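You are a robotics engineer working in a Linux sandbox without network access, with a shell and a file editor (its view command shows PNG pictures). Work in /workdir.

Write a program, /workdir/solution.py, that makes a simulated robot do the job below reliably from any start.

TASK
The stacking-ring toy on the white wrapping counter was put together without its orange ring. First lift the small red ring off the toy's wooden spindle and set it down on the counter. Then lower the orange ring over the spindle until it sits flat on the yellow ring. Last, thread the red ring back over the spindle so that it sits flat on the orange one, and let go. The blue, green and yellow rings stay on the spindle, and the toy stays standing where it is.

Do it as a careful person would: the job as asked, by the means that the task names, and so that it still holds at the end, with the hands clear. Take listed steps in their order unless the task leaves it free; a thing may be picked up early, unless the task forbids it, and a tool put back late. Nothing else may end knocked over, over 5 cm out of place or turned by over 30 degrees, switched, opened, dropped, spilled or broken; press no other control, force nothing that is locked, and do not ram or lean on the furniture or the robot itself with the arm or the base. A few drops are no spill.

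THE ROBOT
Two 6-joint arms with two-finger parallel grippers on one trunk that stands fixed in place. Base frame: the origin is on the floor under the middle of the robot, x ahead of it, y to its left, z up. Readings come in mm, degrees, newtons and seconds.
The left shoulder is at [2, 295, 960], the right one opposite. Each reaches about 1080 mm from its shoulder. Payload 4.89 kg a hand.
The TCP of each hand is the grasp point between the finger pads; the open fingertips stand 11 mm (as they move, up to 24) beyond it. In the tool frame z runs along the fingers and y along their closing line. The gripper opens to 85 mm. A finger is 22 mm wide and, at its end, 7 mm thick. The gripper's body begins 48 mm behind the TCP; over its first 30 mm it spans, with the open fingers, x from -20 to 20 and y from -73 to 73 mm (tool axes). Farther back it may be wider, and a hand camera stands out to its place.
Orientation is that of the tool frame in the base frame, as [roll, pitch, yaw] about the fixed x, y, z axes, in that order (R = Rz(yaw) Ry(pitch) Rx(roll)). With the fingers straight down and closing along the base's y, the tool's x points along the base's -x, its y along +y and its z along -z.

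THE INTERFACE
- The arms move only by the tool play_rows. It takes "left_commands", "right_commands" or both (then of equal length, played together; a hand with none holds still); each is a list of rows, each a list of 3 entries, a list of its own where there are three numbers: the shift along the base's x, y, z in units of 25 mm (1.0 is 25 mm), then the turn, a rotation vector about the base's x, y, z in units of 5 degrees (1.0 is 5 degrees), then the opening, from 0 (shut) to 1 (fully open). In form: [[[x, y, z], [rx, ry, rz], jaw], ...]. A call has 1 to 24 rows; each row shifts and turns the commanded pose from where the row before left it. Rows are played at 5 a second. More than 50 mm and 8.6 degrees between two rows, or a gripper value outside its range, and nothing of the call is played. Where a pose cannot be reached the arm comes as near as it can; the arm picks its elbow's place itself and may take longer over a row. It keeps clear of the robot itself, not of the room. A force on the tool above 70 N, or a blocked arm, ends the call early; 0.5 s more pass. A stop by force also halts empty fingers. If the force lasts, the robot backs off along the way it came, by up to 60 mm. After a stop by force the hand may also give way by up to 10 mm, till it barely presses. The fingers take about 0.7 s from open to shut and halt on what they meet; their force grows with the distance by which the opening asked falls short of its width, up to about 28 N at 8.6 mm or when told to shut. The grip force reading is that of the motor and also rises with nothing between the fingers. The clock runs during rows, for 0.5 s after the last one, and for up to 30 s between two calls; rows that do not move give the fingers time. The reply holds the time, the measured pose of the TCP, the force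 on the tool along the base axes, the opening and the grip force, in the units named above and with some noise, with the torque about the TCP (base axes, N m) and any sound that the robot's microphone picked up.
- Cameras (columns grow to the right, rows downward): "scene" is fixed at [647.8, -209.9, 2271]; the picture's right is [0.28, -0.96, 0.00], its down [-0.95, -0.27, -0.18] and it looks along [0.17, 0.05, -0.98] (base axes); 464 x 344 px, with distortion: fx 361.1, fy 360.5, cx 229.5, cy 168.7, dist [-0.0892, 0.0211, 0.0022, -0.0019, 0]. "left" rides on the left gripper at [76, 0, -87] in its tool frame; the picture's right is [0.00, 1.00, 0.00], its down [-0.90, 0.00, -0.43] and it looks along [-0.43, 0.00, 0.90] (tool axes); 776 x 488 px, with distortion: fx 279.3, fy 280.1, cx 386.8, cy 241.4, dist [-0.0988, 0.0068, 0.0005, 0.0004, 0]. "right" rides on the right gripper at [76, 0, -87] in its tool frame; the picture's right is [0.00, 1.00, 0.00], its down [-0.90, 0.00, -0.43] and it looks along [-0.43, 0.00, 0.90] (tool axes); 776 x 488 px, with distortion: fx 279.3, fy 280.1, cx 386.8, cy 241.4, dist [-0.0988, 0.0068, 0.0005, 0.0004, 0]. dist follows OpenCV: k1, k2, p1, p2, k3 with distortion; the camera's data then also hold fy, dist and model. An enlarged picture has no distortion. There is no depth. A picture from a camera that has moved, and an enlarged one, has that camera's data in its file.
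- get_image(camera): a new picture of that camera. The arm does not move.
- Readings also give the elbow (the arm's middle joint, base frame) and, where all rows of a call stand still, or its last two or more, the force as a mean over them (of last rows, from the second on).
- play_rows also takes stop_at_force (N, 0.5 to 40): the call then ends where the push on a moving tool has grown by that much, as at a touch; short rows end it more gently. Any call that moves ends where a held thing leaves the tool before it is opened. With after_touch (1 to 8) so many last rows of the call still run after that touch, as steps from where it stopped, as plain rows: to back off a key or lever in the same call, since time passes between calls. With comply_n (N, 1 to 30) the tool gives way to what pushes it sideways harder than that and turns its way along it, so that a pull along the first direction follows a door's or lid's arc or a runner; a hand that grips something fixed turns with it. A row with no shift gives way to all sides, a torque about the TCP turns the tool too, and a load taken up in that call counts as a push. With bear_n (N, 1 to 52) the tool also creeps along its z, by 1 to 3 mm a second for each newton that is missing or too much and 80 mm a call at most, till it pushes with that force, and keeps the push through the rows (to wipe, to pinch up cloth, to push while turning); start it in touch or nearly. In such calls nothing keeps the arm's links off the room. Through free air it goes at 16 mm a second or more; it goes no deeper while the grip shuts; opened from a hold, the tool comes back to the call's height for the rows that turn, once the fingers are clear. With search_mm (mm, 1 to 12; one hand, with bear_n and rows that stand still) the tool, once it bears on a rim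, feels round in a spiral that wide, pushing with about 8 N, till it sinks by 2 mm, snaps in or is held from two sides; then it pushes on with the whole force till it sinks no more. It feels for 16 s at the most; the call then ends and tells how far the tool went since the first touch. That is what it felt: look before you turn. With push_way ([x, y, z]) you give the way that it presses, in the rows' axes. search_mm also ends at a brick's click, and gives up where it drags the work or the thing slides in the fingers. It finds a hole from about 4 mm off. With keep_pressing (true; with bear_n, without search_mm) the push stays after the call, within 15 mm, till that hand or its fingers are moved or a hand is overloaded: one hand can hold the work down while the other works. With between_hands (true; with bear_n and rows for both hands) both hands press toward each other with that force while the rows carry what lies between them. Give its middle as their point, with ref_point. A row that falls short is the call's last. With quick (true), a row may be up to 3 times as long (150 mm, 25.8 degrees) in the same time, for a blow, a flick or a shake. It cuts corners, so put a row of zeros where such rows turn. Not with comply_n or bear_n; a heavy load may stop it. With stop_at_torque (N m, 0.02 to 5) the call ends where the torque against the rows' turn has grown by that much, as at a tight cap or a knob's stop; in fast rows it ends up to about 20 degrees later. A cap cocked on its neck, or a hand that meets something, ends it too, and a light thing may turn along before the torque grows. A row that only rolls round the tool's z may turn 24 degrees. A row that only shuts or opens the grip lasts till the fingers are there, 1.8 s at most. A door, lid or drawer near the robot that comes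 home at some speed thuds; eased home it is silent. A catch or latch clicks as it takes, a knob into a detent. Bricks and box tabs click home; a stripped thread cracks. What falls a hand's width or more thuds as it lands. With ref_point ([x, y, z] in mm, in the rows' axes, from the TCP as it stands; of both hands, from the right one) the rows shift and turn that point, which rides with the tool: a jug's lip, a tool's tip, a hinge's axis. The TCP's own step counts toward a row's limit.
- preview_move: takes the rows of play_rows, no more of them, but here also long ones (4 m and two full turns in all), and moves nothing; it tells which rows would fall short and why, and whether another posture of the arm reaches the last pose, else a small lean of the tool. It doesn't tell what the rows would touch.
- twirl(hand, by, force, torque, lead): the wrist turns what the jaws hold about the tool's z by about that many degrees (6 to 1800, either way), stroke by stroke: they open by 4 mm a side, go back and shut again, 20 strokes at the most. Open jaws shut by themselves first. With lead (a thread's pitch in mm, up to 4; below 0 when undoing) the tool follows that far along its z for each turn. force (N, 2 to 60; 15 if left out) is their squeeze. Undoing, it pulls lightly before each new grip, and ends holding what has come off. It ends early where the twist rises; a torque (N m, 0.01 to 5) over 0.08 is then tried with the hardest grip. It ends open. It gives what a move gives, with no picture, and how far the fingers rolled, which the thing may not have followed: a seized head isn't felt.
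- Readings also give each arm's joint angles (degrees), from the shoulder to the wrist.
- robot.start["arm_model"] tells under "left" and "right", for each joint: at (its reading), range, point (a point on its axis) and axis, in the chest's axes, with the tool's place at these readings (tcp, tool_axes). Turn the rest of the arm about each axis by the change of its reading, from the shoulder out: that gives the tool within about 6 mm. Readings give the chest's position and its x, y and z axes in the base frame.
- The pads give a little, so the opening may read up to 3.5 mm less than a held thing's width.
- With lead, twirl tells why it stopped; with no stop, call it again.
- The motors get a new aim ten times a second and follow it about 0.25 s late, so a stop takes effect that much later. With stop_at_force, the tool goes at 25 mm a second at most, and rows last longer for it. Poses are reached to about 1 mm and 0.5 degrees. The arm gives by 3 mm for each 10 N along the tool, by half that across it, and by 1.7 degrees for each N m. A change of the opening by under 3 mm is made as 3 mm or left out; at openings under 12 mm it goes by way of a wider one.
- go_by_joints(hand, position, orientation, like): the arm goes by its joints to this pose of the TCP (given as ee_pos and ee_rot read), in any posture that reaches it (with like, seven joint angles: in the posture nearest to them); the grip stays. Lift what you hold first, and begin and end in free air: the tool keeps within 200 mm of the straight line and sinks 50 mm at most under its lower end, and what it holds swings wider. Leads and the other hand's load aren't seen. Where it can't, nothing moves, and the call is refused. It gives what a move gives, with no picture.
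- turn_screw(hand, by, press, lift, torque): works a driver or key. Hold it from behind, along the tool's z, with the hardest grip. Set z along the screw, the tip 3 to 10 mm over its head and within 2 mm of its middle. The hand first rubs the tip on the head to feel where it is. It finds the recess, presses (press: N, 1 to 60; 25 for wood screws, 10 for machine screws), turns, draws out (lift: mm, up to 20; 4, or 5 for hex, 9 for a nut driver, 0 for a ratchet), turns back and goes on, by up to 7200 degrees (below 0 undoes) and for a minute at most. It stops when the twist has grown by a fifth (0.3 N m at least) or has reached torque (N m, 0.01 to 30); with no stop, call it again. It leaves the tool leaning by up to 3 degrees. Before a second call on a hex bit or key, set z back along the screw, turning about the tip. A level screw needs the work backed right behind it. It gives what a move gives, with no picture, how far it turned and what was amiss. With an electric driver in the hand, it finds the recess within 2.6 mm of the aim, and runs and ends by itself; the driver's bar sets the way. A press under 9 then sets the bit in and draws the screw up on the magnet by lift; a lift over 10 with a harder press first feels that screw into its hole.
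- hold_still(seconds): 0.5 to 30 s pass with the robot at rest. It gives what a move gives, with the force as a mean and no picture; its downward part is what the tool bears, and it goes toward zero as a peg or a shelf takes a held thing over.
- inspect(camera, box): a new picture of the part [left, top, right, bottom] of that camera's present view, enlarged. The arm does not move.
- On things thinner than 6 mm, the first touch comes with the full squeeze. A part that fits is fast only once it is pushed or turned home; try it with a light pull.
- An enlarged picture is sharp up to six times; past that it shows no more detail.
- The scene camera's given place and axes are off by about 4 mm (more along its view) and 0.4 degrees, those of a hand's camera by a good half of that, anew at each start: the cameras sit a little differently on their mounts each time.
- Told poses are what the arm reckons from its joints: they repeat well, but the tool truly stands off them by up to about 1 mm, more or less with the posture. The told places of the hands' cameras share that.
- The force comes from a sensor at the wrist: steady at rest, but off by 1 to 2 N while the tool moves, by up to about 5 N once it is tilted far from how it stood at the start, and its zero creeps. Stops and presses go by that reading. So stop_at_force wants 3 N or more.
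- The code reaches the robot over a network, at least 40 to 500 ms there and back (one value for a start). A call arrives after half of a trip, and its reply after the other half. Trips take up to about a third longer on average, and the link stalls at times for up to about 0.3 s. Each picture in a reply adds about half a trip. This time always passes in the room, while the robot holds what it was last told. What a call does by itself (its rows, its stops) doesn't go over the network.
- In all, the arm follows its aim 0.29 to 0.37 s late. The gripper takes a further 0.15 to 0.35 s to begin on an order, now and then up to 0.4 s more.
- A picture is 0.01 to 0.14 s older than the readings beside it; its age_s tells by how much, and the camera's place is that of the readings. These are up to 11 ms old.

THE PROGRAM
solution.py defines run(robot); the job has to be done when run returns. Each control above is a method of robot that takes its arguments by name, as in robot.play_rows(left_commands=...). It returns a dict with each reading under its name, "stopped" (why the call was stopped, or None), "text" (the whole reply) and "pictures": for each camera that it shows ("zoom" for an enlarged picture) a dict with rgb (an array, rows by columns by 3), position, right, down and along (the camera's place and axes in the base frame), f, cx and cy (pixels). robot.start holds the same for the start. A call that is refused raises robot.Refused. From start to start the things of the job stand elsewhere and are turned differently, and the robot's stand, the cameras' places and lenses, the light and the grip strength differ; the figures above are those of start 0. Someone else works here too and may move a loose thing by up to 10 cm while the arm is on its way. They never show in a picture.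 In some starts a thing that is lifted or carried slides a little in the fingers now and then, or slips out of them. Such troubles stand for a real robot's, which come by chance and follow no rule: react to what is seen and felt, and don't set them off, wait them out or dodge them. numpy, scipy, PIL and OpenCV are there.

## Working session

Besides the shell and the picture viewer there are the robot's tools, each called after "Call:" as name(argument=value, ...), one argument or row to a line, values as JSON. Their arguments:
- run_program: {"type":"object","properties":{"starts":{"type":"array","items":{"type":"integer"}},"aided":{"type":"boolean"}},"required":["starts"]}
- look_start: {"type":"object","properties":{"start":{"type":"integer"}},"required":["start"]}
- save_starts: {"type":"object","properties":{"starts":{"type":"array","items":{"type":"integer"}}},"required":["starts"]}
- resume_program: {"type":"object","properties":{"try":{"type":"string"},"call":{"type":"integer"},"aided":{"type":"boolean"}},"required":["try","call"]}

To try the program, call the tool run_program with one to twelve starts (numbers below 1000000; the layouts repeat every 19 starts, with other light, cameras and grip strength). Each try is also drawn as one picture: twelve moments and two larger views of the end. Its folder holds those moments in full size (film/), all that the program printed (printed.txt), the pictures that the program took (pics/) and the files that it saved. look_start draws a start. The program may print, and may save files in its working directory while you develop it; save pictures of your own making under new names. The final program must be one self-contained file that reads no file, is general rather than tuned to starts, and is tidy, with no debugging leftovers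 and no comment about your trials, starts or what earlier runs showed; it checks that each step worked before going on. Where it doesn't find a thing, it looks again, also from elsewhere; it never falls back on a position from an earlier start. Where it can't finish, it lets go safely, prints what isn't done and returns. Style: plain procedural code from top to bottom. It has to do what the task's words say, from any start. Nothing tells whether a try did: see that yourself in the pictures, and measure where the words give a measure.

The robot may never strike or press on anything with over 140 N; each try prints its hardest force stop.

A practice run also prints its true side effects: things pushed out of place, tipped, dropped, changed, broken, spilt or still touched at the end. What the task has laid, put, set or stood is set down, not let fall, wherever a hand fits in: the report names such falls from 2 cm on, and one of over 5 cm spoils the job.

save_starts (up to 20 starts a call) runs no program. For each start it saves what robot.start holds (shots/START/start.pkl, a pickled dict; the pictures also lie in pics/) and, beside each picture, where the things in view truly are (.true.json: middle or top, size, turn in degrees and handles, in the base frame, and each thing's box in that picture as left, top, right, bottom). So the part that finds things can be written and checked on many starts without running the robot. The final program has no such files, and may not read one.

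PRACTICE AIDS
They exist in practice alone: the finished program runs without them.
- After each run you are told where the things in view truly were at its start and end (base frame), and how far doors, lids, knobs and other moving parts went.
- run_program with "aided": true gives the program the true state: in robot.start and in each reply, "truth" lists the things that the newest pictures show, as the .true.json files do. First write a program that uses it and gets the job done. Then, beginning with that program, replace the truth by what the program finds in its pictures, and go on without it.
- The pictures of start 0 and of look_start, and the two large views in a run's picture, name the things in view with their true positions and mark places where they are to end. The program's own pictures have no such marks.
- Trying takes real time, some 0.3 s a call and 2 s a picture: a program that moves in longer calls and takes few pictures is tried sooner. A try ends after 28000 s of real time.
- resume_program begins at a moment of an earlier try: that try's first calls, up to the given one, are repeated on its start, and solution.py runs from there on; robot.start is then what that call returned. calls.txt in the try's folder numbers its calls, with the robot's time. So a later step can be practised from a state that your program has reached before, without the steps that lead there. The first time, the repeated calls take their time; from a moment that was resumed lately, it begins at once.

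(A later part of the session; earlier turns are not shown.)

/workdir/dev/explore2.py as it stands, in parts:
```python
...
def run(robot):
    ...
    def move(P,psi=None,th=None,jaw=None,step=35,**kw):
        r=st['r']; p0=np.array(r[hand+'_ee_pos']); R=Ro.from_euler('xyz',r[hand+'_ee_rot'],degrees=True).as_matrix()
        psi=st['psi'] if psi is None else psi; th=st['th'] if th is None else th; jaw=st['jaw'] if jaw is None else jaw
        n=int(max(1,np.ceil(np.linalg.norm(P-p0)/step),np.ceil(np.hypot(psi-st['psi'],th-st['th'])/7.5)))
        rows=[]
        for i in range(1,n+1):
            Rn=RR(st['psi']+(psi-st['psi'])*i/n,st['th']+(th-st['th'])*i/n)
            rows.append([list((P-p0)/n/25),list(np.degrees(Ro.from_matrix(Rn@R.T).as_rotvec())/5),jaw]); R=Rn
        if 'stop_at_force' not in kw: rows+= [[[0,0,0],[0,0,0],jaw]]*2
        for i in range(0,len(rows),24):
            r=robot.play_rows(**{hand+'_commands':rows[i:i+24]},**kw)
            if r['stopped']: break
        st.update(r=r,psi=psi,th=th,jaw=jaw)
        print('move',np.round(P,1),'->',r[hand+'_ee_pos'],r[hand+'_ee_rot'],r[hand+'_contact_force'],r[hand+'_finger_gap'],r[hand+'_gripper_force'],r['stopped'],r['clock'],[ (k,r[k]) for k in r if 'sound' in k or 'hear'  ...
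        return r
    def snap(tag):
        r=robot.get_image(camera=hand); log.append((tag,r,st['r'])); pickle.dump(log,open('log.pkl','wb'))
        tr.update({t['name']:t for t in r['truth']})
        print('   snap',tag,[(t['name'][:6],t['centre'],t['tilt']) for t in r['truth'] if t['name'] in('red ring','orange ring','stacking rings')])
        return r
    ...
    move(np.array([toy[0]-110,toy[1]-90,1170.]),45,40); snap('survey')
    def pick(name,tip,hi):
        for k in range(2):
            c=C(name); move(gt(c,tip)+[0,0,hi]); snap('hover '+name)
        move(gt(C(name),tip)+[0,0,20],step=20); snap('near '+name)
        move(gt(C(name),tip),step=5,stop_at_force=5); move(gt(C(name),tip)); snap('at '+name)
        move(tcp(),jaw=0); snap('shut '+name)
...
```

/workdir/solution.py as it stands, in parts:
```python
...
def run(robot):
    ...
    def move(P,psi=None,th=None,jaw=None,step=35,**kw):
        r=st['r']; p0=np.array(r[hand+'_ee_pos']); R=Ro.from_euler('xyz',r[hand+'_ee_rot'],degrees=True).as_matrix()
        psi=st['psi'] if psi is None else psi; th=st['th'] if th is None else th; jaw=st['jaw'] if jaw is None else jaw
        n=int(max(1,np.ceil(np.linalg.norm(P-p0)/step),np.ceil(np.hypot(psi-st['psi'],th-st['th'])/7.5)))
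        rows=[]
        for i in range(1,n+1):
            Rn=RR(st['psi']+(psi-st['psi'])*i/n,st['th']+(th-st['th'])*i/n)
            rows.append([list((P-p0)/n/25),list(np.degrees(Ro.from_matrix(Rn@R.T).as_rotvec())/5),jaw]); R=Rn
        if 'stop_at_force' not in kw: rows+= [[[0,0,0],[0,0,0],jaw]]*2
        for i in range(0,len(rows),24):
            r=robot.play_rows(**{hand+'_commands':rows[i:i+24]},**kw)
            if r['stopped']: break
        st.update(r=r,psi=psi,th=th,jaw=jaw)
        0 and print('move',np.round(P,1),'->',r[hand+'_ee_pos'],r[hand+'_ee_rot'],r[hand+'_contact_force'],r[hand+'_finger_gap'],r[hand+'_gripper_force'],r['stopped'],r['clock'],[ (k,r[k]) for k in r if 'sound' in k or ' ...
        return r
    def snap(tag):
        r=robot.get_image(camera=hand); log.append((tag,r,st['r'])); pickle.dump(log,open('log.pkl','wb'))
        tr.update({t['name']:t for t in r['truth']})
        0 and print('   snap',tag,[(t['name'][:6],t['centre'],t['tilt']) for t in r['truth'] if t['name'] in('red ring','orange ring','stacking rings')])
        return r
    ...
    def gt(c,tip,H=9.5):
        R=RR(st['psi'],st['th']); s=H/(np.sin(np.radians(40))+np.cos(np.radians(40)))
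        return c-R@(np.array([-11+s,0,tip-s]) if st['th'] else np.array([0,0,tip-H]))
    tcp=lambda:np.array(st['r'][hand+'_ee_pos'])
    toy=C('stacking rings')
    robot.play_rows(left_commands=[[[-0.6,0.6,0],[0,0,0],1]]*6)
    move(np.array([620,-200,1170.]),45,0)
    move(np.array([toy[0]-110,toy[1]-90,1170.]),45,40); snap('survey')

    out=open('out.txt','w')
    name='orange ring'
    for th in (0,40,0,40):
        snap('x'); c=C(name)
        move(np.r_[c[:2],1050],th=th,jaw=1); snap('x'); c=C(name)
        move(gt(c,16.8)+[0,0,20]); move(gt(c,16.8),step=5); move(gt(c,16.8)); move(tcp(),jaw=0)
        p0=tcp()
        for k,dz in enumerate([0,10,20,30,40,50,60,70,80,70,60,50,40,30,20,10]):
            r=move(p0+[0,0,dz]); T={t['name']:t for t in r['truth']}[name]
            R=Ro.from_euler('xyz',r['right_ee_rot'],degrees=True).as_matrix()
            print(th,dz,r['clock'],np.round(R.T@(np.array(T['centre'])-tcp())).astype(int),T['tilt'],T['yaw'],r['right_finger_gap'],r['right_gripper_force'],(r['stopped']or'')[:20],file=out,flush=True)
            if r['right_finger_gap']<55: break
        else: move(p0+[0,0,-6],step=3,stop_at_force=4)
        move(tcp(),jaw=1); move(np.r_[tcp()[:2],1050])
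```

```bash
cd /workdir; paste runs/004_start17/out.txt runs/004_start7/out.txt
```

```text
0 0 20.7 [-1  0  8] 0 -5.0 70.1 20.7 	0 0 22.8 [0 0 7] 0 -21.0 68.4 24.0 
0 10 22.0 [-1  0  8] 0 -5.0 70.1 20.5 	0 10 24.3 [-1 -1  7] 0 -21.0 68.4 23.9 
0 20 23.4 [0 0 8] 0 -5.0 70.1 21.0 	0 20 25.8 [-1  0  7] 1 -22.0 68.4 23.9 
0 30 24.7 [0 0 8] 0 -5.0 70.1 20.4 	0 30 27.4 [0 0 8] 0 -21.0 68.4 23.5 
0 40 26.1 [-1  0  8] 0 -5.0 70.1 20.7 	0 40 28.9 [0 0 8] 0 -21.0 68.4 24.1 
0 50 27.4 [-1  0  7] 0 -5.0 70.1 20.9 	0 50 30.4 [0 0 8] 1 -21.0 68.4 23.3 
0 60 28.8 [-1  0  8] 0 -5.0 70.1 20.7 	0 60 31.9 [0 0 8] 1 -21.0 68.4 23.8 
0 70 30.1 [-1  0  8] 0 -5.0 70.1 20.8 	0 70 33.5 [0 0 7] 1 -22.0 68.4 23.8 
0 80 31.5 [0 1 8] 0 -5.0 70.1 20.7 	0 80 35.0 [-1  0  8] 1 -21.0 68.4 24.2 
0 70 32.8 [0 0 7] 0 -5.0 70.1 21.2 	0 70 36.5 [-1  0  7] 1 -21.0 68.4 23.6 
0 60 34.2 [-1  0  8] 0 -5.0 70.1 21.1 	0 60 38.0 [-1  0  8] 0 -21.0 68.4 24.0 
0 50 35.5 [-1  1  8] 0 -5.0 70.1 20.6 	0 50 39.5 [-1  0  7] 0 -21.0 68.4 24.0 
0 40 36.9 [-1  0  8] 0 -5.0 70.1 20.4 	0 40 41.1 [-1  0  7] 1 -22.0 68.4 23.6 
0 30 38.2 [1 0 8] 0 -1.0 69.1 19.9 	0 30 42.6 [-1  0  8] 0 -21.0 68.4 23.9 
0 20 39.6 [1 0 8] 0 -1.0 69.1 19.5 	0 20 44.1 [-1  0  7] 1 -21.0 68.4 23.8 
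0 10 41.0 [ 0 -1  8] 1 -1.0 69.1 19.5 	0 10 45.6 [-1  0  8] 1 -21.0 68.4 23.9 
40 0 58.2 [-3  0 11] 0 0.0 69.1 20.0 	40 0 64.2 [-6  0 10] 1 -27.0 66.8 24.1 
40 10 59.5 [-4  0 11] 0 0.0 69.1 20.7 	40 10 65.7 [-6  0 10] 1 -27.0 66.8 23.3 
40 20 60.9 [-4  0 11] 0 0.0 69.1 21.1 	40 20 67.2 [-6  0 10] 1 -27.0 66.8 24.2 
40 30 62.3 [-4  0 11] 0 0.0 69.1 20.4 	40 30 68.8 [-6  0 10] 1 -27.0 66.8 23.9 
40 40 63.6 [-4  0 11] 0 0.0 69.1 20.3 	40 40 70.3 [-6  0 10] 1 -27.0 66.8 23.4 
40 50 65.0 [-3  0 11] 0 0.0 69.1 20.7 	40 50 71.8 [-6  0  9] 0 -27.0 66.8 23.9 
40 60 66.3 [-4  0 11] 0 0.0 69.1 20.2 	40 60 73.3 [-6  0 10] 1 -27.0 66.8 23.8 
40 70 67.7 [-4  0 11] 0 0.0 69.1 20.5 	40 70 74.8 [-6  0 10] 1 -27.0 66.8 23.4 
40 80 69.0 [-4  0 10] 0 0.0 69.1 20.5 	40 80 76.4 [-5  0 10] 1 -27.0 66.8 24.0 
40 70 70.4 [-3  0 11] 0 0.0 69.1 20.9 	40 70 77.9 [-5  0 10] 1 -27.0 66.8 24.1 
40 60 71.8 [-3  0 11] 0 0.0 69.1 20.6 	40 60 79.4 [-5  0 10] 1 -27.0 66.8 23.7 
40 50 73.1 [-3  0 11] 0 0.0 69.1 20.9 	40 50 80.9 [-5  0 10] 1 -27.0 66.8 23.8 
40 40 74.5 [-3  0 11] 0 0.0 69.1 20.2 	40 40 82.5 [-5  0 10] 1 -27.0 66.8 24.0 
40 30 75.8 [-4  0 11] 0 0.0 69.1 20.7 	40 30 84.0 [-6 -1 10] 1 -27.0 66.8 24.5 
40 20 77.2 [-4  0 11] 0 0.0 69.1 20.3 	40 20 85.5 [-5 -1 10] 1 -27.0 66.8 24.4 
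40 10 78.6 [-4  0 11] 0 0.0 69.1 20.6 	40 10 87.0 [-6 -1 10] 1 -27.0 66.8 23.8 
0 0 95.5 [1 1 7] 0 0.0 69.1 20.8 	0 0 105.6 [1 0 8] 0 -27.0 66.8 23.4 
0 10 96.9 [1 0 7] 1 0.0 69.1 20.6 	0 10 107.2 [0 0 7] 1 -27.0 66.8 23.6 
0 20 98.2 [1 0 8] 0 0.0 69.1 20.5 	0 20 108.7 [1 0 8] 0 -27.0 66.8 24.2 
0 30 99.6 [1 0 8] 0 0.0 69.1 21.1 	0 30 110.2 [1 0 8] 1 -27.0 66.8 23.9 
0 40 101.5 [-1  0  9] 1 7.0 67.6 20.5 	0 40 111.7 [1 0 8] 0 -27.0 66.8 23.7 
0 50 102.9 [-2  0  8] 1 7.0 67.6 20.6 	0 50 113.2 [1 0 7] 1 -27.0 66.8 23.7 
0 60 104.3 [-1  0  9] 1 7.0 67.6 20.8 	0 60 114.8 [1 0 7] 0 -27.0 66.8 23.4 
0 70 105.6 [-2  0  8] 1 6.0 67.6 20.6 	0 70 116.3 [-1  0  8] 0 -27.0 66.8 23.7 
0 80 107.0 [-2  0  8] 1 7.0 67.6 21.0 	0 80 117.8 [0 0 7] 1 -27.0 66.8 23.7 
0 70 108.4 [-2  0  8] 1 7.0 67.6 20.4 	0 70 119.3 [ 0 -1  8] 0 -27.0 66.8 23.4 
0 60 109.7 [-1  0  8] 1 7.0 67.6 20.4 	0 60 120.9 [0 0 7] 1 -27.0 66.8 24.1 
0 50 111.1 [-1  0  8] 1 7.0 67.6 20.6 	0 50 122.4 [0 0 8] 0 -27.0 66.8 23.8 
0 40 112.5 [-2  0  9] 1 7.0 67.6 20.7 	0 40 123.9 [0 0 7] 1 -27.0 66.8 23.7 
0 30 113.8 [-1  0  9] 1 6.0 67.6 20.8 	0 30 125.4 [0 0 8] 0 -27.0 66.8 23.8 
0 20 115.2 [-2  0  8] 1 7.0 67.6 20.4 	0 20 127.0 [0 0 7] 0 -27.0 66.8 23.9 
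0 10 116.5 [-2  0  8] 1 7.0 67.6 20.1 	0 10 128.5 [0 0 8] 1 -27.0 66.8 24.2 
40 0 133.3 [-5  1 11] 0 7.0 67.3 20.7 	40 0 147.0 [-3  0 10] 0 -27.0 66.8 23.7 
40 10 134.7 [-5  0 10] 0 8.0 67.3 21.1 	40 10 148.5 [-4  0 10] 0 -27.0 66.8 23.4 
40 20 136.0 [-4  0 11] 0 8.0 67.3 20.8 	40 20 150.0 [-4  0 10] 0 -27.0 66.8 23.7 
40 30 137.4 [-4  1 10] 0 7.0 67.3 21.2 	40 30 151.5 [-4  0 10] 0 -27.0 66.8 23.9 
40 40 138.7 [-4  0 10] 0 7.0 67.3 20.4 	40 40 153.1 [-4  0 10] 0 -27.0 66.8 23.7 
40 50 140.1 [-4  0 11] 0 8.0 66.7 20.8 	40 50 154.6 [-4  0 10] 0 -27.0 66.8 23.1 
40 60 141.4 [-4  0 11] 0 7.0 66.7 20.9 	40 60 156.1 [-4  0 10] 0 -27.0 66.8 24.2 
40 70 142.8 [-4  0 11] 0 8.0 66.7 21.1 	40 70 157.6 [-4  0 10] 0 -27.0 66.8 24.2 
40 80 144.1 [-4  0 10] 0 7.0 66.7 20.8 	40 80 159.1 [-5  0 10] 0 -27.0 66.8 23.7 
40 70 145.5 [-5  0 11] 0 7.0 66.7 21.1 	40 70 160.7 [-4  0 10] 0 -27.0 66.8 23.7 
40 60 146.8 [-4  0 11] 0 8.0 66.7 20.6 	40 60 162.2 [-4  0 10] 0 -27.0 66.8 24.2 
40 50 148.2 [-4  0 11] 0 7.0 66.7 21.0 	40 50 163.7 [-4  0 10] 0 -27.0 66.8 23.8 
40 40 149.6 [-4  0 11] 0 8.0 66.7 20.5 	40 40 165.2 [-4  0 10] 0 -27.0 66.8 23.3 
40 30 150.9 [-4  0 11] 2 8.0 66.7 20.6 	40 30 166.8 [-4  0 10] 0 -27.0 66.8 24.2 
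40 20 152.3 [-5  0 11] 2 9.0 66.7 20.5 	40 20 168.3 [-5  0 11] 4 -27.0 66.8 24.0 
40 10 153.6 [-4  0 11] 2 8.0 66.7 20.7 	40 10 169.8 [-6  0 11] 4 -27.0 66.8 23.9 
```

```bash
cd /workdir; python3 - <<'E'
s=open('solution.py').read()
s=s[:s.index("    out=open(")]
s=s.replace("r=robot.get_image(camera=hand); log.append((tag,r,st['r'])); pickle.dump(log,open('log.pkl','wb'))","r=robot.get_image(camera=hand) if tag=='survey' else st['r']")
s+='''
    out=open('out.txt','w')
    name='orange ring'
    for th in (0,40)*7:
        snap('x'); c=C(name)
        if tr[name]['tilt'] not in (0,180) or c[2]<890: break
        move(np.r_[c[:2],1080],th=th,jaw=1); snap('x'); c=C(name)
        move(gt(c,16.8)+[0,0,20]); move(gt(c,16.8),step=5); move(gt(c,16.8)); move(tcp(),jaw=0)
        p0=tcp(); line=f'{th} '
        for k,dz in enumerate([0,110,10]):
            r=move(p0+[0,0,dz],step=15); T={t['name']:t for t in r['truth']}[name]
            R=Ro.from_euler('xyz',r['right_ee_rot'],degrees=True).as_matrix()
            line+=f" | {np.round(R.T@(np.array(T['centre'])-tcp())).astype(int)} {T['tilt']} {r['right_finger_gap']}"
            if r['right_finger_gap']<55: line+=f' LOST z={tcp()[2]} t={r["clock"]}'; break
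        else: move(p0+[0,0,-6],step=3,stop_at_force=4)
        print(line,file=out,flush=True)
        move(tcp(),jaw=1); move(np.r_[tcp()[:2],1080])
'''
open('solution.py','w').write(s)
E
```

```text
(no output)
```

Call:
run_program(
  starts=[17,7,1],
  aided=true,
)

```text
start 17: the program ran to its end; ended at 305 s after 154 calls; force stops 0; side effects: none; picture: runs/005_start17/film.png
truly, at the start (base frame, mm): red ring middle [860.0, -50.0, 988.0], turned -90.0 degrees; wrapping counter top [960.0, -100.0, 900.0], turned -90.0 degrees; orange ring middle [705.0, -142.0, 911.0], turned -5.0 degrees; stacking rings middle [860.0, -50.0, 967.0], turned -90.0 degrees
truly, at the end (base frame, mm): red ring middle [860.0, -50.0, 988.0], turned -90.0 degrees; wrapping counter top [960.0, -100.0, 900.0], turned -90.0 degrees; orange ring middle [721.0, -134.0, 911.0], turned -29.0 degrees; stacking rings middle [860.0, -50.0, 967.0], turned -90.0 degrees; yellow ring middle [860.0, -50.0, 967.0], turned -90.0 degrees; green ring middle [860.0, -50.0, 945.0], turned -90.0 degrees; blue ring middle [860.0, -50.0, 924.0], turned -90.0 degrees; gift card middle [810.0, -350.0, 900.0], turned -90.0 degrees; birthday stamp middle [1010.0, -350.0, 939.0], turned -90.0 degrees; top wrapping unit drawer middle [907.0, -400.0, 779.0], slid to 0.0 (shut 0.0, open 475.0)
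truly, parts that move: top wrapping unit drawer slides from 0 (shut) to 475 (open) mm: 0 at the start, 0 to 0 on the way, 0 at the end; second wrapping unit drawer slides from 0 (shut) to 475 (open) mm: 0 at the start, 0 to 0 on the way, 0 at the end

start 7: the program ran to its end; ended at 311 s after 147 calls; force stops 0; side effects: orange ring was let fall 5 cm into its place; picture: runs/005_start7/film.png
truly, at the start (base frame, mm): red ring middle [810.0, 0.0, 988.0], turned -90.0 degrees; wrapping counter top [910.0, -50.0, 900.0], turned -90.0 degrees; orange ring middle [678.0, -96.0, 911.0], turned -22.0 degrees; stacking rings middle [810.0, 0.0, 967.0], turned -90.0 degrees
truly, at the end (base frame, mm): red ring middle [810.0, 0.0, 988.0], turned -90.0 degrees; wrapping counter top [910.0, -50.0, 900.0], turned -90.0 degrees; orange ring middle [654.0, -77.0, 911.0], turned -27.0 degrees; stacking rings middle [810.0, 0.0, 967.0], turned -90.0 degrees; yellow ring middle [810.0, 0.0, 967.0], turned -90.0 degrees; green ring middle [810.0, 0.0, 945.0], turned -90.0 degrees; blue ring middle [810.0, 0.0, 924.0], turned -90.0 degrees; gift card middle [760.0, -300.0, 900.0], turned -90.0 degrees; birthday stamp middle [960.0, -300.0, 939.0], turned -90.0 degrees
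truly, parts that move: top wrapping unit drawer slides from 0 (shut) to 475 (open) mm: 0 at the start, 0 to 0 on the way, 0 at the end; second wrapping unit drawer slides from 0 (shut) to 475 (open) mm: 0 at the start, 0 to 0 on the way, 0 at the end

start 1: the program ran to its end; ended at 312 s after 150 calls; force stops 0; side effects: none; picture: runs/005_start1/film.png
truly, at the start (base frame, mm): red ring middle [810.0, 0.0, 988.0], turned -90.0 degrees; wrapping counter top [910.0, -50.0, 900.0], turned -90.0 degrees; orange ring middle [648.0, -70.0, 911.0], turned -88.0 degrees; stacking rings middle [810.0, 0.0, 967.0], turned -90.0 degrees; gift card middle [760.0, -300.0, 900.0], turned -90.0 degrees; yellow ring middle [810.0, 0.0, 967.0], turned -90.0 degrees; green ring middle [810.0, 0.0, 945.0], turned -90.0 degrees
truly, at the end (base frame, mm): red ring middle [810.0, 0.0, 988.0], turned -90.0 degrees; wrapping counter top [910.0, -50.0, 900.0], turned -90.0 degrees; orange ring middle [652.0, -68.0, 911.0], turned -99.0 degrees; stacking rings middle [810.0, 0.0, 967.0], turned -90.0 degrees; yellow ring middle [810.0, 0.0, 967.0], turned -90.0 degrees; green ring middle [810.0, 0.0, 945.0], turned -90.0 degrees; blue ring middle [810.0, 0.0, 924.0], turned -90.0 degrees; gift card middle [760.0, -300.0, 900.0], turned -90.0 degrees; birthday stamp middle [960.0, -300.0, 939.0], turned -90.0 degrees
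truly, parts that move: top wrapping unit drawer slides from 0 (shut) to 475 (open) mm: 0 at the start, 0 to 0 on the way, 0 at the end; second wrapping unit drawer slides from 0 (shut) to 475 (open) mm: 0 at the start, 0 to 0 on the way, 0 at the end
```

```bash
cd /workdir; tail -n 20 runs/005_start*/out.txt
```

```text
==> runs/005_start1/out.txt <==
0  | [1 1 8] 0 69.7 | [0 2 8] 0 69.7 | [1 0 7] 1 69.7
40  | [-5  1 10] 0 69.7 | [-5  1 11] 1 69.7 | [-4  1 11] 0 69.7
0  | [1 1 8] 1 69.7 | [1 1 8] 1 69.7 | [0 0 9] 0 69.7
40  | [-4  1 11] 0 69.1 | [-73  -5  95] 0 48.3 LOST z=1031.0 t=93.5
0  | [0 1 7] 0 66.7 | [0 1 8] 0 66.7 | [0 0 8] 0 66.7
40  | [-5  1 10] 0 66.7 | [-5  1 10] 0 66.7 | [-5  1 10] 0 66.7
0  | [-1  1  7] 0 66.7 | [-2  1 70] 0 34.3 LOST z=980.6 t=157.6
40  | [-4  0 10] 0 67.5 | [-41   5  64] 0 37.3 LOST z=986.3 t=174.4
0  | [0 1 8] 0 69.1 | [0 1 7] 1 69.1 | [0 1 8] 0 69.1
40  | [-3  1 10] 0 69.1 | [-3  1 10] 0 69.1 | [-3  0 10] 0 69.1
0  | [0 0 7] 0 69.1 | [-1  1  8] 0 69.1 | [0 0 8] 0 69.1
40  | [-5  1  9] 1 69.1 | [-68  -9  78] 0 42.1 LOST z=1014.2 t=261.5
0  | [0 1 8] 0 66.7 | [-1  1  8] 0 66.7 | [0 1 8] 0 66.7
40  | [-4  1 11] 1 66.7 | [-5  1 11] 1 66.7 | [-5  0 11] 1 66.7

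==> runs/005_start17/out.txt <==
0  | [0 0 8] 1 70.1 | [0 0 8] 1 70.1 | [1 0 8] 1 70.1
40  | [-4  0 10] 0 70.1 | [-5  0 11] 0 68.8 | [-5  0 10] 0 68.8
0  | [0 0 7] 0 68.8 | [-1  0  7] 0 68.8 | [-1  0  8] 1 68.8
40  | [-4  0 10] 0 68.5 | [-42  -2  56] 0 38.4 LOST z=980.6 t=88.2
0  | [0 0 8] 1 67.6 | [0 0 8] 0 67.6 | [0 0 8] 1 67.6
40  | [-4  0 11] 0 67.3 | [-4  0 11] 1 67.3 | [-4  0 11] 0 67.3
0  | [0 0 8] 0 67.3 | [1 0 8] 0 67.3 | [1 0 9] 1 67.3
40  | [-4  0 10] 1 66.7 | [-38   7  76] 0 30.7 LOST z=993.5 t=170.4
0  | [-1  0  7] 1 68.5 | [-1  0  7] 0 68.5 | [0 0 7] 0 68.5
40  | [-4  0 10] 0 67.9 | [-4  0 10] 0 67.9 | [-4  0 10] 0 67.9
0  | [0 0 7] 0 67.9 | [-1  0  7] 0 67.9 | [0 0 8] 0 67.9
40  | [-4  1 10] 0 67.6 | [-4  0 11] 0 67.6 | [-3  0 10] 0 67.6
0  | [1 0 8] 0 67.9 | [1 0 8] 1 67.9 | [1 0 8] 0 67.9
40  | [-4  0 12] 0 67.6 | [-3  0 12] 1 67.6 | [-4  0 12] 0 67.6

==> runs/005_start7/out.txt <==
0  | [0 0 7] 1 68.4 | [0 0 8] 1 68.4 | [0 0 7] 0 68.4
40  | [-3  0 11] 0 67.2 | [-45   0  62] 0 17.2 LOST z=988.0 t=47.5
0  | [0 0 8] 1 67.2 | [-1  0  8] 1 67.2 | [0 0 7] 0 67.2
40  | [-4  0 10] 0 66.8 | [-4  0 10] 1 66.8 | [-4  0 10] 0 66.8
0  | [0 0 8] 0 66.8 | [-1 -7 77] 0 43.6 LOST z=988.1 t=113.2
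40  | [-4  0 10] 0 67.2 | [-65  -8 102] 0 56.4 | [-12  -9  37] 0 0.0 LOST z=946.2 t=134.3
0  | [0 0 8] 1 70.0 | [ 0  8 90] 0 33.2 LOST z=1001.2 t=153.4
40  | [-4  0 11] 0 69.6 | [-5  0 11] 0 69.6 | [-5  0 11] 0 69.6
0  | [1 0 7] 0 69.6 | [ 1 -1 69] 0 37.2 LOST z=980.5 t=194.9
40  | [-5  0 10] 0 68.8 | [-54   5  68] 0 42.4 LOST z=997.7 t=212.9
0  | [ 0 -1  7] 0 66.8 | [ 0 -1  7] 0 66.8 | [0 0 7] 0 66.8
40  | [-4  0 10] 0 66.8 | [-5 -1 10] 0 66.8 | [-4  0 10] 0 66.8
0  | [1 0 7] 0 66.8 | [1 0 8] 5 66.8 | [1 0 8] 5 66.8
40  | [-4  0 10] 0 66.8 | [-4 -1 10] 0 66.8 | [-4  0 11] 0 66.8
```

```bash
cd /workdir; python3 -c "import mujoco" 2>&1|tail -1; python3 - <<'E'
s=open('dev/explore2.py').read()
s=s[:s.index("    def pick(name")]
s=s.replace("print('move'","0 and print('move'").replace("        print('   snap'","        0 and print('   snap'")
s+='''
    out=open('out.txt','w'); rng=np.random.default_rng(int(abs(robot.start['left_ee_pos'][0]*10)))
    def look():
        move(np.r_[tcp()[:2],1150],jaw=1); t=C('stacking rings'); move(np.array([t[0]-40,t[1]-90,1170.]),45,40); snap('survey')
        r=robot.get_image(camera='scene'); log.append(('scene',r,st['r'])); tr.update({t['name']:t for t in r['truth']})
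    for k in range(9):
        ok=[]
        for name in ('red ring','orange ring'):
            c=C(name); d=c-C('stacking rings'); on=np.hypot(*d[:2])<8
            f,l=d[:2]@[.707,.707],d[:2]@[-.707,.707]
            o=C('red ring' if name[0]=='o' else 'orange ring')
            if tr[name]['tilt'] in (0,1,179,180) and c[2]>890 and np.hypot(c[0]-60,c[1]+420)<1000 and (on or f<-60 or abs(l)>135) and (np.hypot(*(o-c)[:2])>90 or c[2]>o[2]+10): ok.append((name,on))
        if not ok: break
        name=([n for n,on in ok if on] or [ok[k%len(ok)][0]])[0]; tip=19.8 if name[0]=='r' else 16.8
        c=C(name); move(gt(c,tip)+[0,0,1110-c[2]]); move(gt(c,tip)+[0,0,10]); move(gt(c,tip),step=5); move(tcp(),jaw=0)
        r=move(tcp()+[0,0,1053-c[2]],step=10)
        d=rng.uniform(5,85); t=C('stacking rings'); t[2]=1053; t[1]-=d
        if r['right_finger_gap']>53: r=move(gt(t,tip),step=10)
        held=r['right_finger_gap']>53
        move(tcp(),jaw=1); robot.hold_still(seconds=3); look()
        print(name[:3],'off',int(d) if held else 'slip','->',np.round(C(name)-C('stacking rings')+[0,0,67]).astype(int),'tilt',tr[name]['tilt'],'toy moved',np.hypot(*(C('stacking rings')-toy)[:2]).round(),file=out,flush=True)
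'''
open('solution.py','w').write(s)
E
```

```text
(no output)
```

Call:
run_program(
  starts=[5,10,11,12,13,15,18,8],
  aided=true,
)

```text
start 5: the program ran to its end; ended at 201 s after 100 calls; force stops 0; side effects: ring toy orange tipped; ring toy orange was dropped, not set down; ring toy red was dropped, not set down; red ring was let fall 13 cm into its place; picture: runs/006_start5/film.png
truly, at the start (base frame, mm): red ring middle [810.0, -50.0, 988.0], turned -90.0 degrees; wrapping counter top [910.0, -100.0, 900.0], turned -90.0 degrees; orange ring middle [694.0, -61.0, 911.0], turned 174.0 degrees; stacking rings middle [810.0, -50.0, 967.0], turned -90.0 degrees; gift card middle [760.0, -350.0, 900.0], turned -90.0 degrees; yellow ring middle [810.0, -50.0, 967.0], turned -90.0 degrees; green ring middle [810.0, -50.0, 945.0], turned -90.0 degrees
truly, at the end (base frame, mm): red ring middle [861.0, -133.0, 911.0], turned -19.0 degrees; wrapping counter top [910.0, -100.0, 900.0], turned -90.0 degrees; orange ring middle [688.0, -275.0, 933.0], turned -149.0 degrees; stacking rings middle [810.0, -49.0, 967.0], turned -90.0 degrees; yellow ring middle [810.0, -50.0, 967.0], turned -90.0 degrees; green ring middle [810.0, -50.0, 945.0], turned -90.0 degrees; blue ring middle [810.0, -50.0, 924.0], turned -90.0 degrees; gift card middle [760.0, -350.0, 900.0], turned -90.0 degrees; birthday stamp middle [960.0, -350.0, 939.0], turned -90.0 degrees
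truly, parts that move: top wrapping unit drawer slides from 0 (shut) to 475 (open) mm: 0 at the start, 0 to 0 on the way, 0 at the end; ink pad lid turns from 0 (shut) to 180 (open) degrees: 179.3 at the start, 179.3 to 179.3 on the way, 179.3 at the end; second wrapping unit drawer slides from 0 (shut) to 475 (open) mm: 0 at the start, 0 to 0 on the way, 0 at the end

start 10: the program ran to its end; ended at 31 s after 16 calls; force stops 0; side effects: ring toy red tipped; ring toy red was dropped, not set down; red ring was let fall 13 cm into its place; picture: runs/006_start10/film.png
truly, at the start (base frame, mm): red ring middle [810.0, -50.0, 988.0], turned -90.0 degrees; wrapping counter top [910.0, -100.0, 900.0], turned -90.0 degrees; orange ring middle [742.0, -170.0, 911.0], turned 5.0 degrees; stacking rings middle [810.0, -50.0, 967.0], turned -90.0 degrees; gift card middle [760.0, -350.0, 900.0], turned -90.0 degrees; scrap of brown paper middle [730.0, -561.0, 905.0], its own corners [[664.0, -527.0, 901.0], [715.0, -633.0, 900.0], [796.0, -594.0, 900.0], [745.0, -488.0, 901.0]], 100% lying open
truly, at the end (base frame, mm): red ring middle [774.0, -137.0, 924.0], turned 34.0 degrees; wrapping counter top [910.0, -100.0, 900.0], turned -90.0 degrees; orange ring middle [739.0, -173.0, 911.0], turned 5.0 degrees; stacking rings middle [810.0, -50.0, 967.0], turned -90.0 degrees; yellow ring middle [810.0, -50.0, 967.0], turned -90.0 degrees; green ring middle [810.0, -50.0, 945.0], turned -90.0 degrees; blue ring middle [810.0, -50.0, 924.0], turned -90.0 degrees; gift card middle [760.0, -350.0, 900.0], turned -90.0 degrees; birthday stamp middle [960.0, -350.0, 939.0], turned -90.0 degrees
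truly, parts that move: top wrapping unit drawer slides from 0 (shut) to 475 (open) mm: 0 at the start, 0 to 0 on the way, 0 at the end

start 11: the program ran to its end; ended at 60 s after 28 calls; force stops 0; side effects: ring toy orange tipped; ring toy red was dropped, not set down; ring toy orange was dropped, not set down; red ring was let fall 14 cm into its place; orange ring was let fall 13 cm into its place; picture: runs/006_start11/film.png
truly, at the start (base frame, mm): red ring middle [860.0, -50.0, 988.0], turned -90.0 degrees; wrapping counter top [960.0, -100.0, 900.0], turned -90.0 degrees; orange ring middle [738.0, -31.0, 911.0], turned -179.0 degrees; stacking rings middle [860.0, -50.0, 967.0], turned -90.0 degrees; gift card middle [810.0, -350.0, 900.0], turned -90.0 degrees; yellow ring middle [860.0, -50.0, 967.0], turned -90.0 degrees
truly, at the end (base frame, mm): red ring middle [874.0, -260.0, 911.0], turned -39.0 degrees; wrapping counter top [960.0, -100.0, 900.0], turned -90.0 degrees; orange ring middle [855.0, -197.0, 911.0], turned -143.0 degrees; stacking rings middle [860.0, -50.0, 967.0], turned -90.0 degrees; yellow ring middle [860.0, -50.0, 967.0], turned -90.0 degrees; green ring middle [860.0, -50.0, 945.0], turned -90.0 degrees; blue ring middle [860.0, -50.0, 924.0], turned -90.0 degrees; gift card middle [810.0, -350.0, 900.0], turned -90.0 degrees; birthday stamp middle [1010.0, -350.0, 939.0], turned -90.0 degrees
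truly, parts that move: top wrapping unit drawer slides from 0 (shut) to 475 (open) mm: 0 at the start, 0 to 0 on the way, 0 at the end; ink pad lid turns from 0 (shut) to 180 (open) degrees: 179.3 at the start, 179.3 to 179.3 on the way, 179.3 at the end

start 12: the program ran to its end; ended at 106 s after 52 calls; force stops 0; side effects: ring toy orange tipped; ring toy red tipped; ring toy orange was dropped, not set down; red ring was let fall 4 cm into its place; picture: runs/006_start12/film.png
truly, at the start (base frame, mm): red ring middle [860.0, 0.0, 988.0], turned -90.0 degrees; wrapping counter top [960.0, -50.0, 900.0], turned -90.0 degrees; orange ring middle [723.0, 58.0, 911.0], turned 144.0 degrees; stacking rings middle [860.0, 0.0, 967.0], turned -90.0 degrees
truly, at the end (base frame, mm): red ring middle [848.0, -26.0, 1005.0], turned -12.0 degrees; wrapping counter top [960.0, -50.0, 900.0], turned -90.0 degrees; orange ring middle [1006.0, -212.0, 933.0], turned 136.0 degrees; stacking rings middle [860.0, 0.0, 967.0], turned -90.0 degrees; yellow ring middle [860.0, 1.0, 967.0], turned -90.0 degrees; green ring middle [860.0, 0.0, 945.0], turned -90.0 degrees; blue ring middle [860.0, 0.0, 924.0], turned -90.0 degrees; gift card middle [810.0, -300.0, 900.0], turned -90.0 degrees; birthday stamp middle [1010.0, -300.0, 939.0], turned -90.0 degrees
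truly, parts that move: top wrapping unit drawer slides from 0 (shut) to 475 (open) mm: 0 at the start, 0 to 0 on the way, 0 at the end; ink pad lid turns from 0 (shut) to 180 (open) degrees: 179.3 at the start, 179.3 to 179.3 on the way, 179.3 at the end; second wrapping unit drawer slides from 0 (shut) to 475 (open) mm: 0 at the start, 0 to 0 on the way, 0 at the end

start 13: the program ran to its end; ended at 86 s after 40 calls; force stops 0; side effects: ring toy orange tipped; ring toy red tipped; ring toy red was dropped, not set down; ring toy orange was dropped, not set down; red ring was let fall 11 cm into its place; orange ring was let fall 12 cm into its place; picture: runs/006_start13/film.png
truly, at the start (base frame, mm): red ring middle [810.0, -50.0, 988.0], turned -90.0 degrees; wrapping counter top [910.0, -100.0, 900.0], turned -90.0 degrees; orange ring middle [657.0, -139.0, 911.0], turned 35.0 degrees; stacking rings middle [810.0, -50.0, 967.0], turned -90.0 degrees
truly, at the end (base frame, mm): red ring middle [823.0, -186.0, 921.0], turned -88.0 degrees; wrapping counter top [910.0, -100.0, 900.0], turned -90.0 degrees; orange ring middle [886.0, -172.0, 911.0], turned 46.0 degrees; stacking rings middle [810.0, -49.0, 967.0], turned -90.0 degrees; yellow ring middle [810.0, -49.0, 967.0], turned -90.0 degrees; green ring middle [810.0, -49.0, 945.0], turned -90.0 degrees; blue ring middle [810.0, -49.0, 924.0], turned -90.0 degrees; gift card middle [756.0, -351.0, 900.0], turned -91.0 degrees; birthday stamp middle [960.0, -350.0, 939.0], turned -90.0 degrees
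truly, parts that move: top wrapping unit drawer slides from 0 (shut) to 475 (open) mm: 0 at the start, 0 to 0 on the way, 0 at the end; second wrapping unit drawer slides from 0 (shut) to 475 (open) mm: 0 at the start, 0 to 0 on the way, 0 at the end; ink pad lid turns from 0 (shut) to 180 (open) degrees: 179.3 at the start, 179.3 to 179.3 on the way, 179.3 at the end

start 15: the program ran to its end; ended at 145 s after 64 calls; force stops 0; side effects: ring toy red was dropped, not set down; ring toy orange was dropped, not set down; red ring was let fall 13 cm into its place; orange ring was let fall 11 cm into its place; picture: runs/006_start15/film.png
truly, at the start (base frame, mm): red ring middle [810.0, 0.0, 988.0], turned -90.0 degrees; wrapping counter top [910.0, -50.0, 900.0], turned -90.0 degrees; orange ring middle [641.0, -22.0, 911.0], turned -172.0 degrees; stacking rings middle [810.0, 0.0, 967.0], turned -90.0 degrees
truly, at the end (base frame, mm): red ring middle [798.0, -143.0, 924.0], turned -57.0 degrees; wrapping counter top [910.0, -50.0, 900.0], turned -90.0 degrees; orange ring middle [812.0, -96.0, 911.0], turned 180.0 degrees; stacking rings middle [810.0, 0.0, 967.0], turned -90.0 degrees; yellow ring middle [810.0, 0.0, 967.0], turned -90.0 degrees; green ring middle [810.0, 0.0, 945.0], turned -90.0 degrees; blue ring middle [810.0, 0.0, 924.0], turned -90.0 degrees; gift card middle [760.0, -300.0, 900.0], turned -90.0 degrees; birthday stamp middle [960.0, -300.0, 939.0], turned -90.0 degrees
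truly, parts that move: top wrapping unit drawer slides from 0 (shut) to 475 (open) mm: 0 at the start, 0 to 0 on the way, 0 at the end; ink pad lid turns from 0 (shut) to 180 (open) degrees: 179.3 at the start, 179.3 to 179.3 on the way, 179.3 at the end; second wrapping unit drawer slides from 0 (shut) to 475 (open) mm: 0 at the start, 0 to 0 on the way, 0 at the end

start 18: the program ran to its end; ended at 148 s after 77 calls; force stops 0; side effects: ring toy red tipped; ring toy red was dropped, not set down; red ring was let fall 12 cm into its place; picture: runs/006_start18/film.png
truly, at the start (base frame, mm): red ring middle [860.0, 0.0, 988.0], turned -90.0 degrees; wrapping counter top [960.0, -50.0, 900.0], turned -90.0 degrees; orange ring middle [733.0, 44.0, 911.0], turned 70.0 degrees; stacking rings middle [860.0, 0.0, 967.0], turned -90.0 degrees; gift card middle [810.0, -300.0, 900.0], turned -90.0 degrees
truly, at the end (base frame, mm): red ring middle [818.0, -69.0, 927.0], turned 119.0 degrees; wrapping counter top [960.0, -50.0, 900.0], turned -90.0 degrees; orange ring middle [733.0, 44.0, 911.0], turned 70.0 degrees; stacking rings middle [860.0, 0.0, 967.0], turned -90.0 degrees; yellow ring middle [861.0, -1.0, 967.0], turned -90.0 degrees; green ring middle [860.0, 0.0, 945.0], turned -90.0 degrees; blue ring middle [860.0, 0.0, 924.0], turned -90.0 degrees; gift card middle [813.0, -308.0, 900.0], turned -91.0 degrees; birthday stamp middle [1010.0, -300.0, 939.0], turned -90.0 degrees
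truly, parts that move: top wrapping unit drawer slides from 0 (shut) to 475 (open) mm: 0 at the start, 0 to 0 on the way, 0 at the end; second wrapping unit drawer slides from 0 (shut) to 475 (open) mm: 0 at the start, 0 to 0 on the way, 0 at the end; ink pad lid turns from 0 (shut) to 180 (open) degrees: 179.3 at the start, 179.3 to 179.3 on the way, 179.3 at the end

start 8: the program ran to its end; ended at 61 s after 28 calls; force stops 0; side effects: ring toy orange tipped; ring toy red tipped; ring toy orange was dropped, not set down; ring toy red was dropped, not set down; red ring was let fall 12 cm into its place; orange ring was let fall 10 cm into its place; picture: runs/006_start8/film.png
truly, at the start (base frame, mm): red ring middle [860.0, 0.0, 988.0], turned -90.0 degrees; wrapping counter top [960.0, -50.0, 900.0], turned -90.0 degrees; orange ring middle [714.0, 28.0, 911.0], turned 57.0 degrees; stacking rings middle [860.0, 0.0, 967.0], turned -90.0 degrees; gift card middle [810.0, -300.0, 900.0], turned -90.0 degrees
truly, at the end (base frame, mm): red ring middle [828.0, -95.0, 911.0], turned 45.0 degrees; wrapping counter top [960.0, -50.0, 900.0], turned -90.0 degrees; orange ring middle [889.0, -97.0, 933.0], turned 60.0 degrees; stacking rings middle [860.0, 0.0, 967.0], turned -90.0 degrees; yellow ring middle [860.0, 0.0, 967.0], turned -90.0 degrees; green ring middle [860.0, 0.0, 945.0], turned -90.0 degrees; blue ring middle [860.0, 0.0, 924.0], turned -90.0 degrees; gift card middle [810.0, -300.0, 900.0], turned -90.0 degrees; birthday stamp middle [1010.0, -300.0, 939.0], turned -90.0 degrees
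truly, parts that move: top wrapping unit drawer slides from 0 (shut) to 475 (open) mm: 0 at the start, 0 to 0 on the way, 0 at the end; ink pad lid turns from 0 (shut) to 180 (open) degrees: 179.3 at the start, 179.3 to 179.3 on the way, 179.3 at the end
```

```bash
cd /workdir; cat runs/006_start*/out.txt | sort -k3 -n
```

```text
red off slip -> [  19 -227   11] tilt 180 toy moved 1.0
red off 7 -> [-99 -70  11] tilt 0 toy moved 1.0
red off 19 -> [-11 -28 105] tilt 90 toy moved 0.0
red off 22 -> [ 100 -114   11] tilt 0 toy moved 0.0
red off 25 -> [  13 -178   11] tilt 0 toy moved 0.0
red off 25 -> [-21 -82  32] tilt 0 toy moved 0.0
ora off 26 -> [ 146 -212   33] tilt 90 toy moved 0.0
red off 26 -> [-36 -87  24] tilt 148 toy moved 0.0
red off 30 -> [-42 -69  27] tilt 90 toy moved 0.0
ora off 31 -> [101 -93  11] tilt 0 toy moved 0.0
red off 35 -> [  16 -227   11] tilt 180 toy moved 1.0
red off 39 -> [ -12 -143   24] tilt 33 toy moved 0.0
red off 40 -> [  -2 -123   32] tilt 180 toy moved 0.0
red off 42 -> [  13 -137   21] tilt 157 toy moved 1.0
red off 44 -> [ -39 -105   11] tilt 180 toy moved 0.0
red off 44 -> [-32 -95  11] tilt 180 toy moved 0.0
ora off 51 -> [  19 -116   11] tilt 180 toy moved 0.0
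red off 53 -> [  -5 -132   11] tilt 180 toy moved 1.0
red off 53 -> [  21 -148   11] tilt 0 toy moved 0.0
ora off 56 -> [-122 -226   33] tilt 90 toy moved 1.0
red off 61 -> [ -21 -260   11] tilt 0 toy moved 1.0
red off 70 -> [ 160 -194   11] tilt 180 toy moved 0.0
ora off 71 -> [  -5 -147   11] tilt 180 toy moved 0.0
red off 71 -> [  14 -205   11] tilt 0 toy moved 0.0
red off 73 -> [ -23 -247   11] tilt 0 toy moved 0.0
red off 74 -> [  -6 -185   11] tilt 180 toy moved 0.0
ora off 75 -> [ 29 -97  33] tilt 90 toy moved 0.0
red off 79 -> [ 138 -142   11] tilt 0 toy moved 1.0
ora off 80 -> [  74 -123   11] tilt 180 toy moved 1.0
red off 80 -> [ 51 -84  11] tilt 0 toy moved 1.0
ora off 83 -> [  1 -93  11] tilt 0 toy moved 0.0
```

```bash
cd /workdir; cat > dev/data.py <<'E'
import pickle,glob,numpy as np,cv2
def load(pat='runs/003_start*/log.pkl'):
    out=[]
    for f in sorted(glob.glob('/workdir/'+pat)):
        for e in pickle.load(open(f,'rb')):
            tag,r,m=e
            if tag=='scene': continue
            out.append(dict(run=f.split('/')[-2],tag=tag,pic=list(r['pictures'].values())[0],truth={t['name']:t for t in r['truth']},m=m))
    return out
def project(pic,P):
    c=(np.atleast_2d(P)-pic['position'])@np.array([pic['right'],pic['down'],pic['along']]).T
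    K=np.array([[pic['f'],0,pic['cx']],[0,pic.get('fy',pic['f']),pic['cy']],[0,0,1]])
    return cv2.projectPoints(c.astype(float),np.zeros(3),np.zeros(3),K,np.array(pic.get('dist',np.zeros(5)),float))[0][:,0]
E
cat > dev/col.py <<'E'
from data import *
D=load()
import collections
prev={}
for d in D:
    for n in('orange ring','stacking rings','red ring'):
        if n in d['truth'] and d['tag'].split()[0] in('survey','hover','near','at'):
            k=(d['run'],n); c=np.array(d['truth'][n]['centre'])
            if k in prev and n!='red ring' and c[2]<970 and np.linalg.norm(c-prev[k])>5: print('moved',k,d['tag'],prev[k],c)
            prev[k]=c
for run in sorted({d['run'] for d in D}):
    acc=collections.defaultdict(list)
    for d in D:
        if d['run']!=run or d['tag'].split()[0] not in('near','hover','shut','over','carried'): continue
        rgb=d['pic']['rgb'].astype(np.float32)
        px=rgb[::4,::4].reshape(-1,3); g=px[(px.min(1)>0.7*px.max(1))&(px.max(1)>np.percentile(px.max(1),50))]; w=np.median(g,0)
        hsv=cv2.cvtColor(rgb/w,cv2.COLOR_RGB2HSV); hsv[...,0]=(hsv[...,0]+60)%360-60
        acc['white'].append(w[None])
        a=np.linspace(0,6.28,40); ring=np.c_[np.cos(a),np.sin(a),0*a]
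        def add(k,P):
            uv=project(d['pic'],P).round().astype(int); uv=uv[(uv[:,0]>0)&(uv[:,0]<776)&(uv[:,1]>0)&(uv[:,1]<488)]
            acc[k].append(hsv[uv[:,1],uv[:,0]])
        n='orange ring' if 'orange' in d['tag'] else 'red ring'
        if n in d['truth'] and d['truth'][n]['tilt']<3 and np.linalg.norm((d['truth'][n]['centre']-d['pic']['position'])[:2])<12 and d['truth'][n]['centre'][2]!=988 or (n=='red ring' and d['tag']=='near red ring' and d['truth'][n]['tilt']<3):
            for r in ((18,22,26) if n[0]=='r' else (18,25,32)): add(n,np.array(d['truth'][n]['centre'])+ring*r+[0,0,6])
        if d['tag']=='near red ring' and d['truth']['red ring']['centre'][2]==988:
            t=np.array(d['truth']['stacking rings']['centre']); add('yellow',t+ring*38+[0,0,5]); add('wood',t+ring*5+[0,0,67])
    print(run,np.median(np.vstack(acc['white']),0))
    for k in('red ring','orange ring','yellow','wood'):
        if acc[k]:
            v=np.vstack(acc[k]); p=np.percentile(v,[3,50,97],axis=0)
            print(f'   {k[:6]:7s}H {p[0,0]:.0f} {p[1,0]:.0f} {p[2,0]:.0f} S {p[0,1]:.2f} {p[1,1]:.2f} {p[2,1]:.2f} V {p[0,2]:.2f} {p[1,2]:.2f} {p[2,2]:.2f}',end='')
    print()
E
cd dev; python3 col.py
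```

```text
moved ('003_start10', 'orange ring') hover orange ring [ 742. -170.  911.] [ 733. -171.  911.]
moved ('003_start6', 'orange ring') hover red ring [758. 109. 911.] [766. 122. 911.]
003_start1 [156. 166. 164.]
   red ri H -2 2 6 S 0.45 0.60 0.75 V 0.45 0.54 0.69   orange H 18 22 25 S 0.34 0.69 0.80 V 0.42 0.82 1.01   yellow H 44 46 49 S 0.47 0.64 0.70 V 0.71 0.82 0.97   wood   H 29 31 33 S 0.43 0.45 0.47 V 0.64 0.68 0.73
003_start10 [179. 194. 198.]
   red ri H -4 1 12 S 0.08 0.61 0.71 V 0.27 0.61 0.79   orange H 13 23 25 S 0.09 0.69 0.79 V 0.36 0.78 0.98   yellow H 43 46 83 S 0.08 0.55 0.68 V 0.65 0.80 0.96   wood   H 29 31 33 S 0.42 0.45 0.47 V 0.62 0.68 0.79
003_start15 [182. 188. 192.]
   red ri H -1 1 2 S 0.38 0.62 0.73 V 0.30 0.60 0.76   orange H 19 22 24 S 0.47 0.69 0.79 V 0.42 0.81 0.95   yellow H 44 45 46 S 0.52 0.64 0.70 V 0.65 0.76 0.87   wood   H 29 30 32 S 0.41 0.44 0.46 V 0.62 0.66 0.73
003_start16 [195. 195. 185.]
   red ri H -1 2 12 S 0.08 0.63 0.73 V 0.26 0.62 0.80   orange H 16 23 25 S 0.07 0.71 0.79 V 0.46 0.87 1.05   yellow H 45 46 127 S 0.14 0.63 0.71 V 0.64 0.76 0.91   wood   H 29 31 33 S 0.42 0.45 0.47 V 0.60 0.71 0.76
003_start17 [178. 171. 166.]
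   red ri H -2 1 5 S 0.41 0.63 0.73 V 0.36 0.62 0.80   orange H 19 23 25 S 0.51 0.69 0.81 V 0.52 0.86 1.02   yellow H 43 45 48 S 0.63 0.67 0.71 V 0.66 0.77 0.90   wood   H 28 31 34 S 0.41 0.45 0.49 V 0.64 0.70 0.73
003_start2 [179. 169. 153.]
   red ri H -1 2 27 S 0.04 0.63 0.75 V 0.21 0.62 0.84   orange H 17 23 26 S 0.06 0.71 0.81 V 0.39 0.83 1.03   yellow H 45 46 164 S 0.10 0.60 0.70 V 0.61 0.78 0.97   wood   H 30 32 33 S 0.43 0.46 0.48 V 0.59 0.68 0.73
003_start3 [209. 216. 208.]
   red ri H -1 2 5 S 0.18 0.61 0.73 V 0.28 0.62 0.80   orange H 20 23 25 S 0.40 0.70 0.80 V 0.41 0.83 0.96   yellow H 45 47 48 S 0.52 0.64 0.69 V 0.71 0.79 0.91   wood   H 30 31 33 S 0.42 0.44 0.45 V 0.64 0.70 0.75
003_start4 [182. 188. 183.]
   red ri H -0 1 3 S 0.43 0.63 0.75 V 0.28 0.59 0.72   orange H 20 23 25 S 0.53 0.69 0.80 V 0.41 0.80 0.92   yellow H 44 46 47 S 0.57 0.65 0.71 V 0.67 0.75 0.81   wood   H 30 31 32 S 0.42 0.45 0.47 V 0.63 0.70 0.76
003_start5 [174. 170. 163.]
   red ri H -2 2 12 S 0.09 0.62 0.74 V 0.25 0.62 0.82   orange H 16 23 25 S 0.07 0.71 0.79 V 0.46 0.80 0.97   yellow H 44 46 95 S 0.14 0.63 0.72 V 0.64 0.76 0.94   wood   H 29 31 33 S 0.42 0.45 0.48 V 0.59 0.67 0.73
003_start6 [191. 195. 195.]
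   red ri H -2 1 4 S 0.17 0.62 0.75 V 0.30 0.61 0.77   orange H 17 23 25 S 0.23 0.70 0.79 V 0.53 0.84 0.99   yellow H 43 45 50 S 0.26 0.62 0.71 V 0.69 0.78 0.88   wood   H 29 30 31 S 0.43 0.45 0.47 V 0.66 0.71 0.79
003_start7 [167. 180. 181.]
   red ri H 0 11 27 S 0.50 0.67 0.80 V 0.36 0.55 0.76   orange H 20 23 24 S 0.56 0.70 0.80 V 0.41 0.79 0.97   yellow H 21 33 47 S 0.53 0.68 0.79 V 0.53 0.73 0.94   wood   H 30 31 33 S 0.42 0.44 0.46 V 0.60 0.66 0.72
003_start9 [179. 177. 174.]
   red ri H -2 2 30 S 0.04 0.61 0.74 V 0.27 0.65 0.89   orange H 18 23 27 S 0.04 0.70 0.79 V 0.56 0.88 1.10   yellow H 43 45 124 S 0.13 0.61 0.69 V 0.64 0.78 0.97   wood   H 28 30 32 S 0.43 0.45 0.47 V 0.62 0.70 0.76
```

```bash
cd /workdir/dev; python3 - <<'E'
from data import *
D=load()
rows=[]
for tag in('off orange ring','off red ring'):
    ims=[cv2.resize(d['pic']['rgb'][255:365,335:445,::-1],None,fx=2,fy=2,interpolation=cv2.INTER_CUBIC) for d in D if d['tag']==tag and d['run'][9:] in('2','3','4','5','9','10','15','16')]
    rows.append(np.hstack(ims))
ims=[cv2.resize(d['pic']['rgb'][130:400,255:525,::-1],(220,220),interpolation=cv2.INTER_AREA) for d in D if d['tag']=='beside red ring' and d['run'][9:] in('2','3','4','5','9','10','15','16')]
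rows.append(np.hstack(ims))
ims=[cv2.resize(d['pic']['rgb'][30:270,270:510,::-1],(220,220),interpolation=cv2.INTER_AREA) for d in D if d['tag']=='check red ring' and d['run'][9:] in('2','3','4','5','9','10','15','16')]
rows.append(np.hstack(ims))
cv2.imwrite('../m1.png',np.vstack(rows))
E
```

```text
(no output)
```

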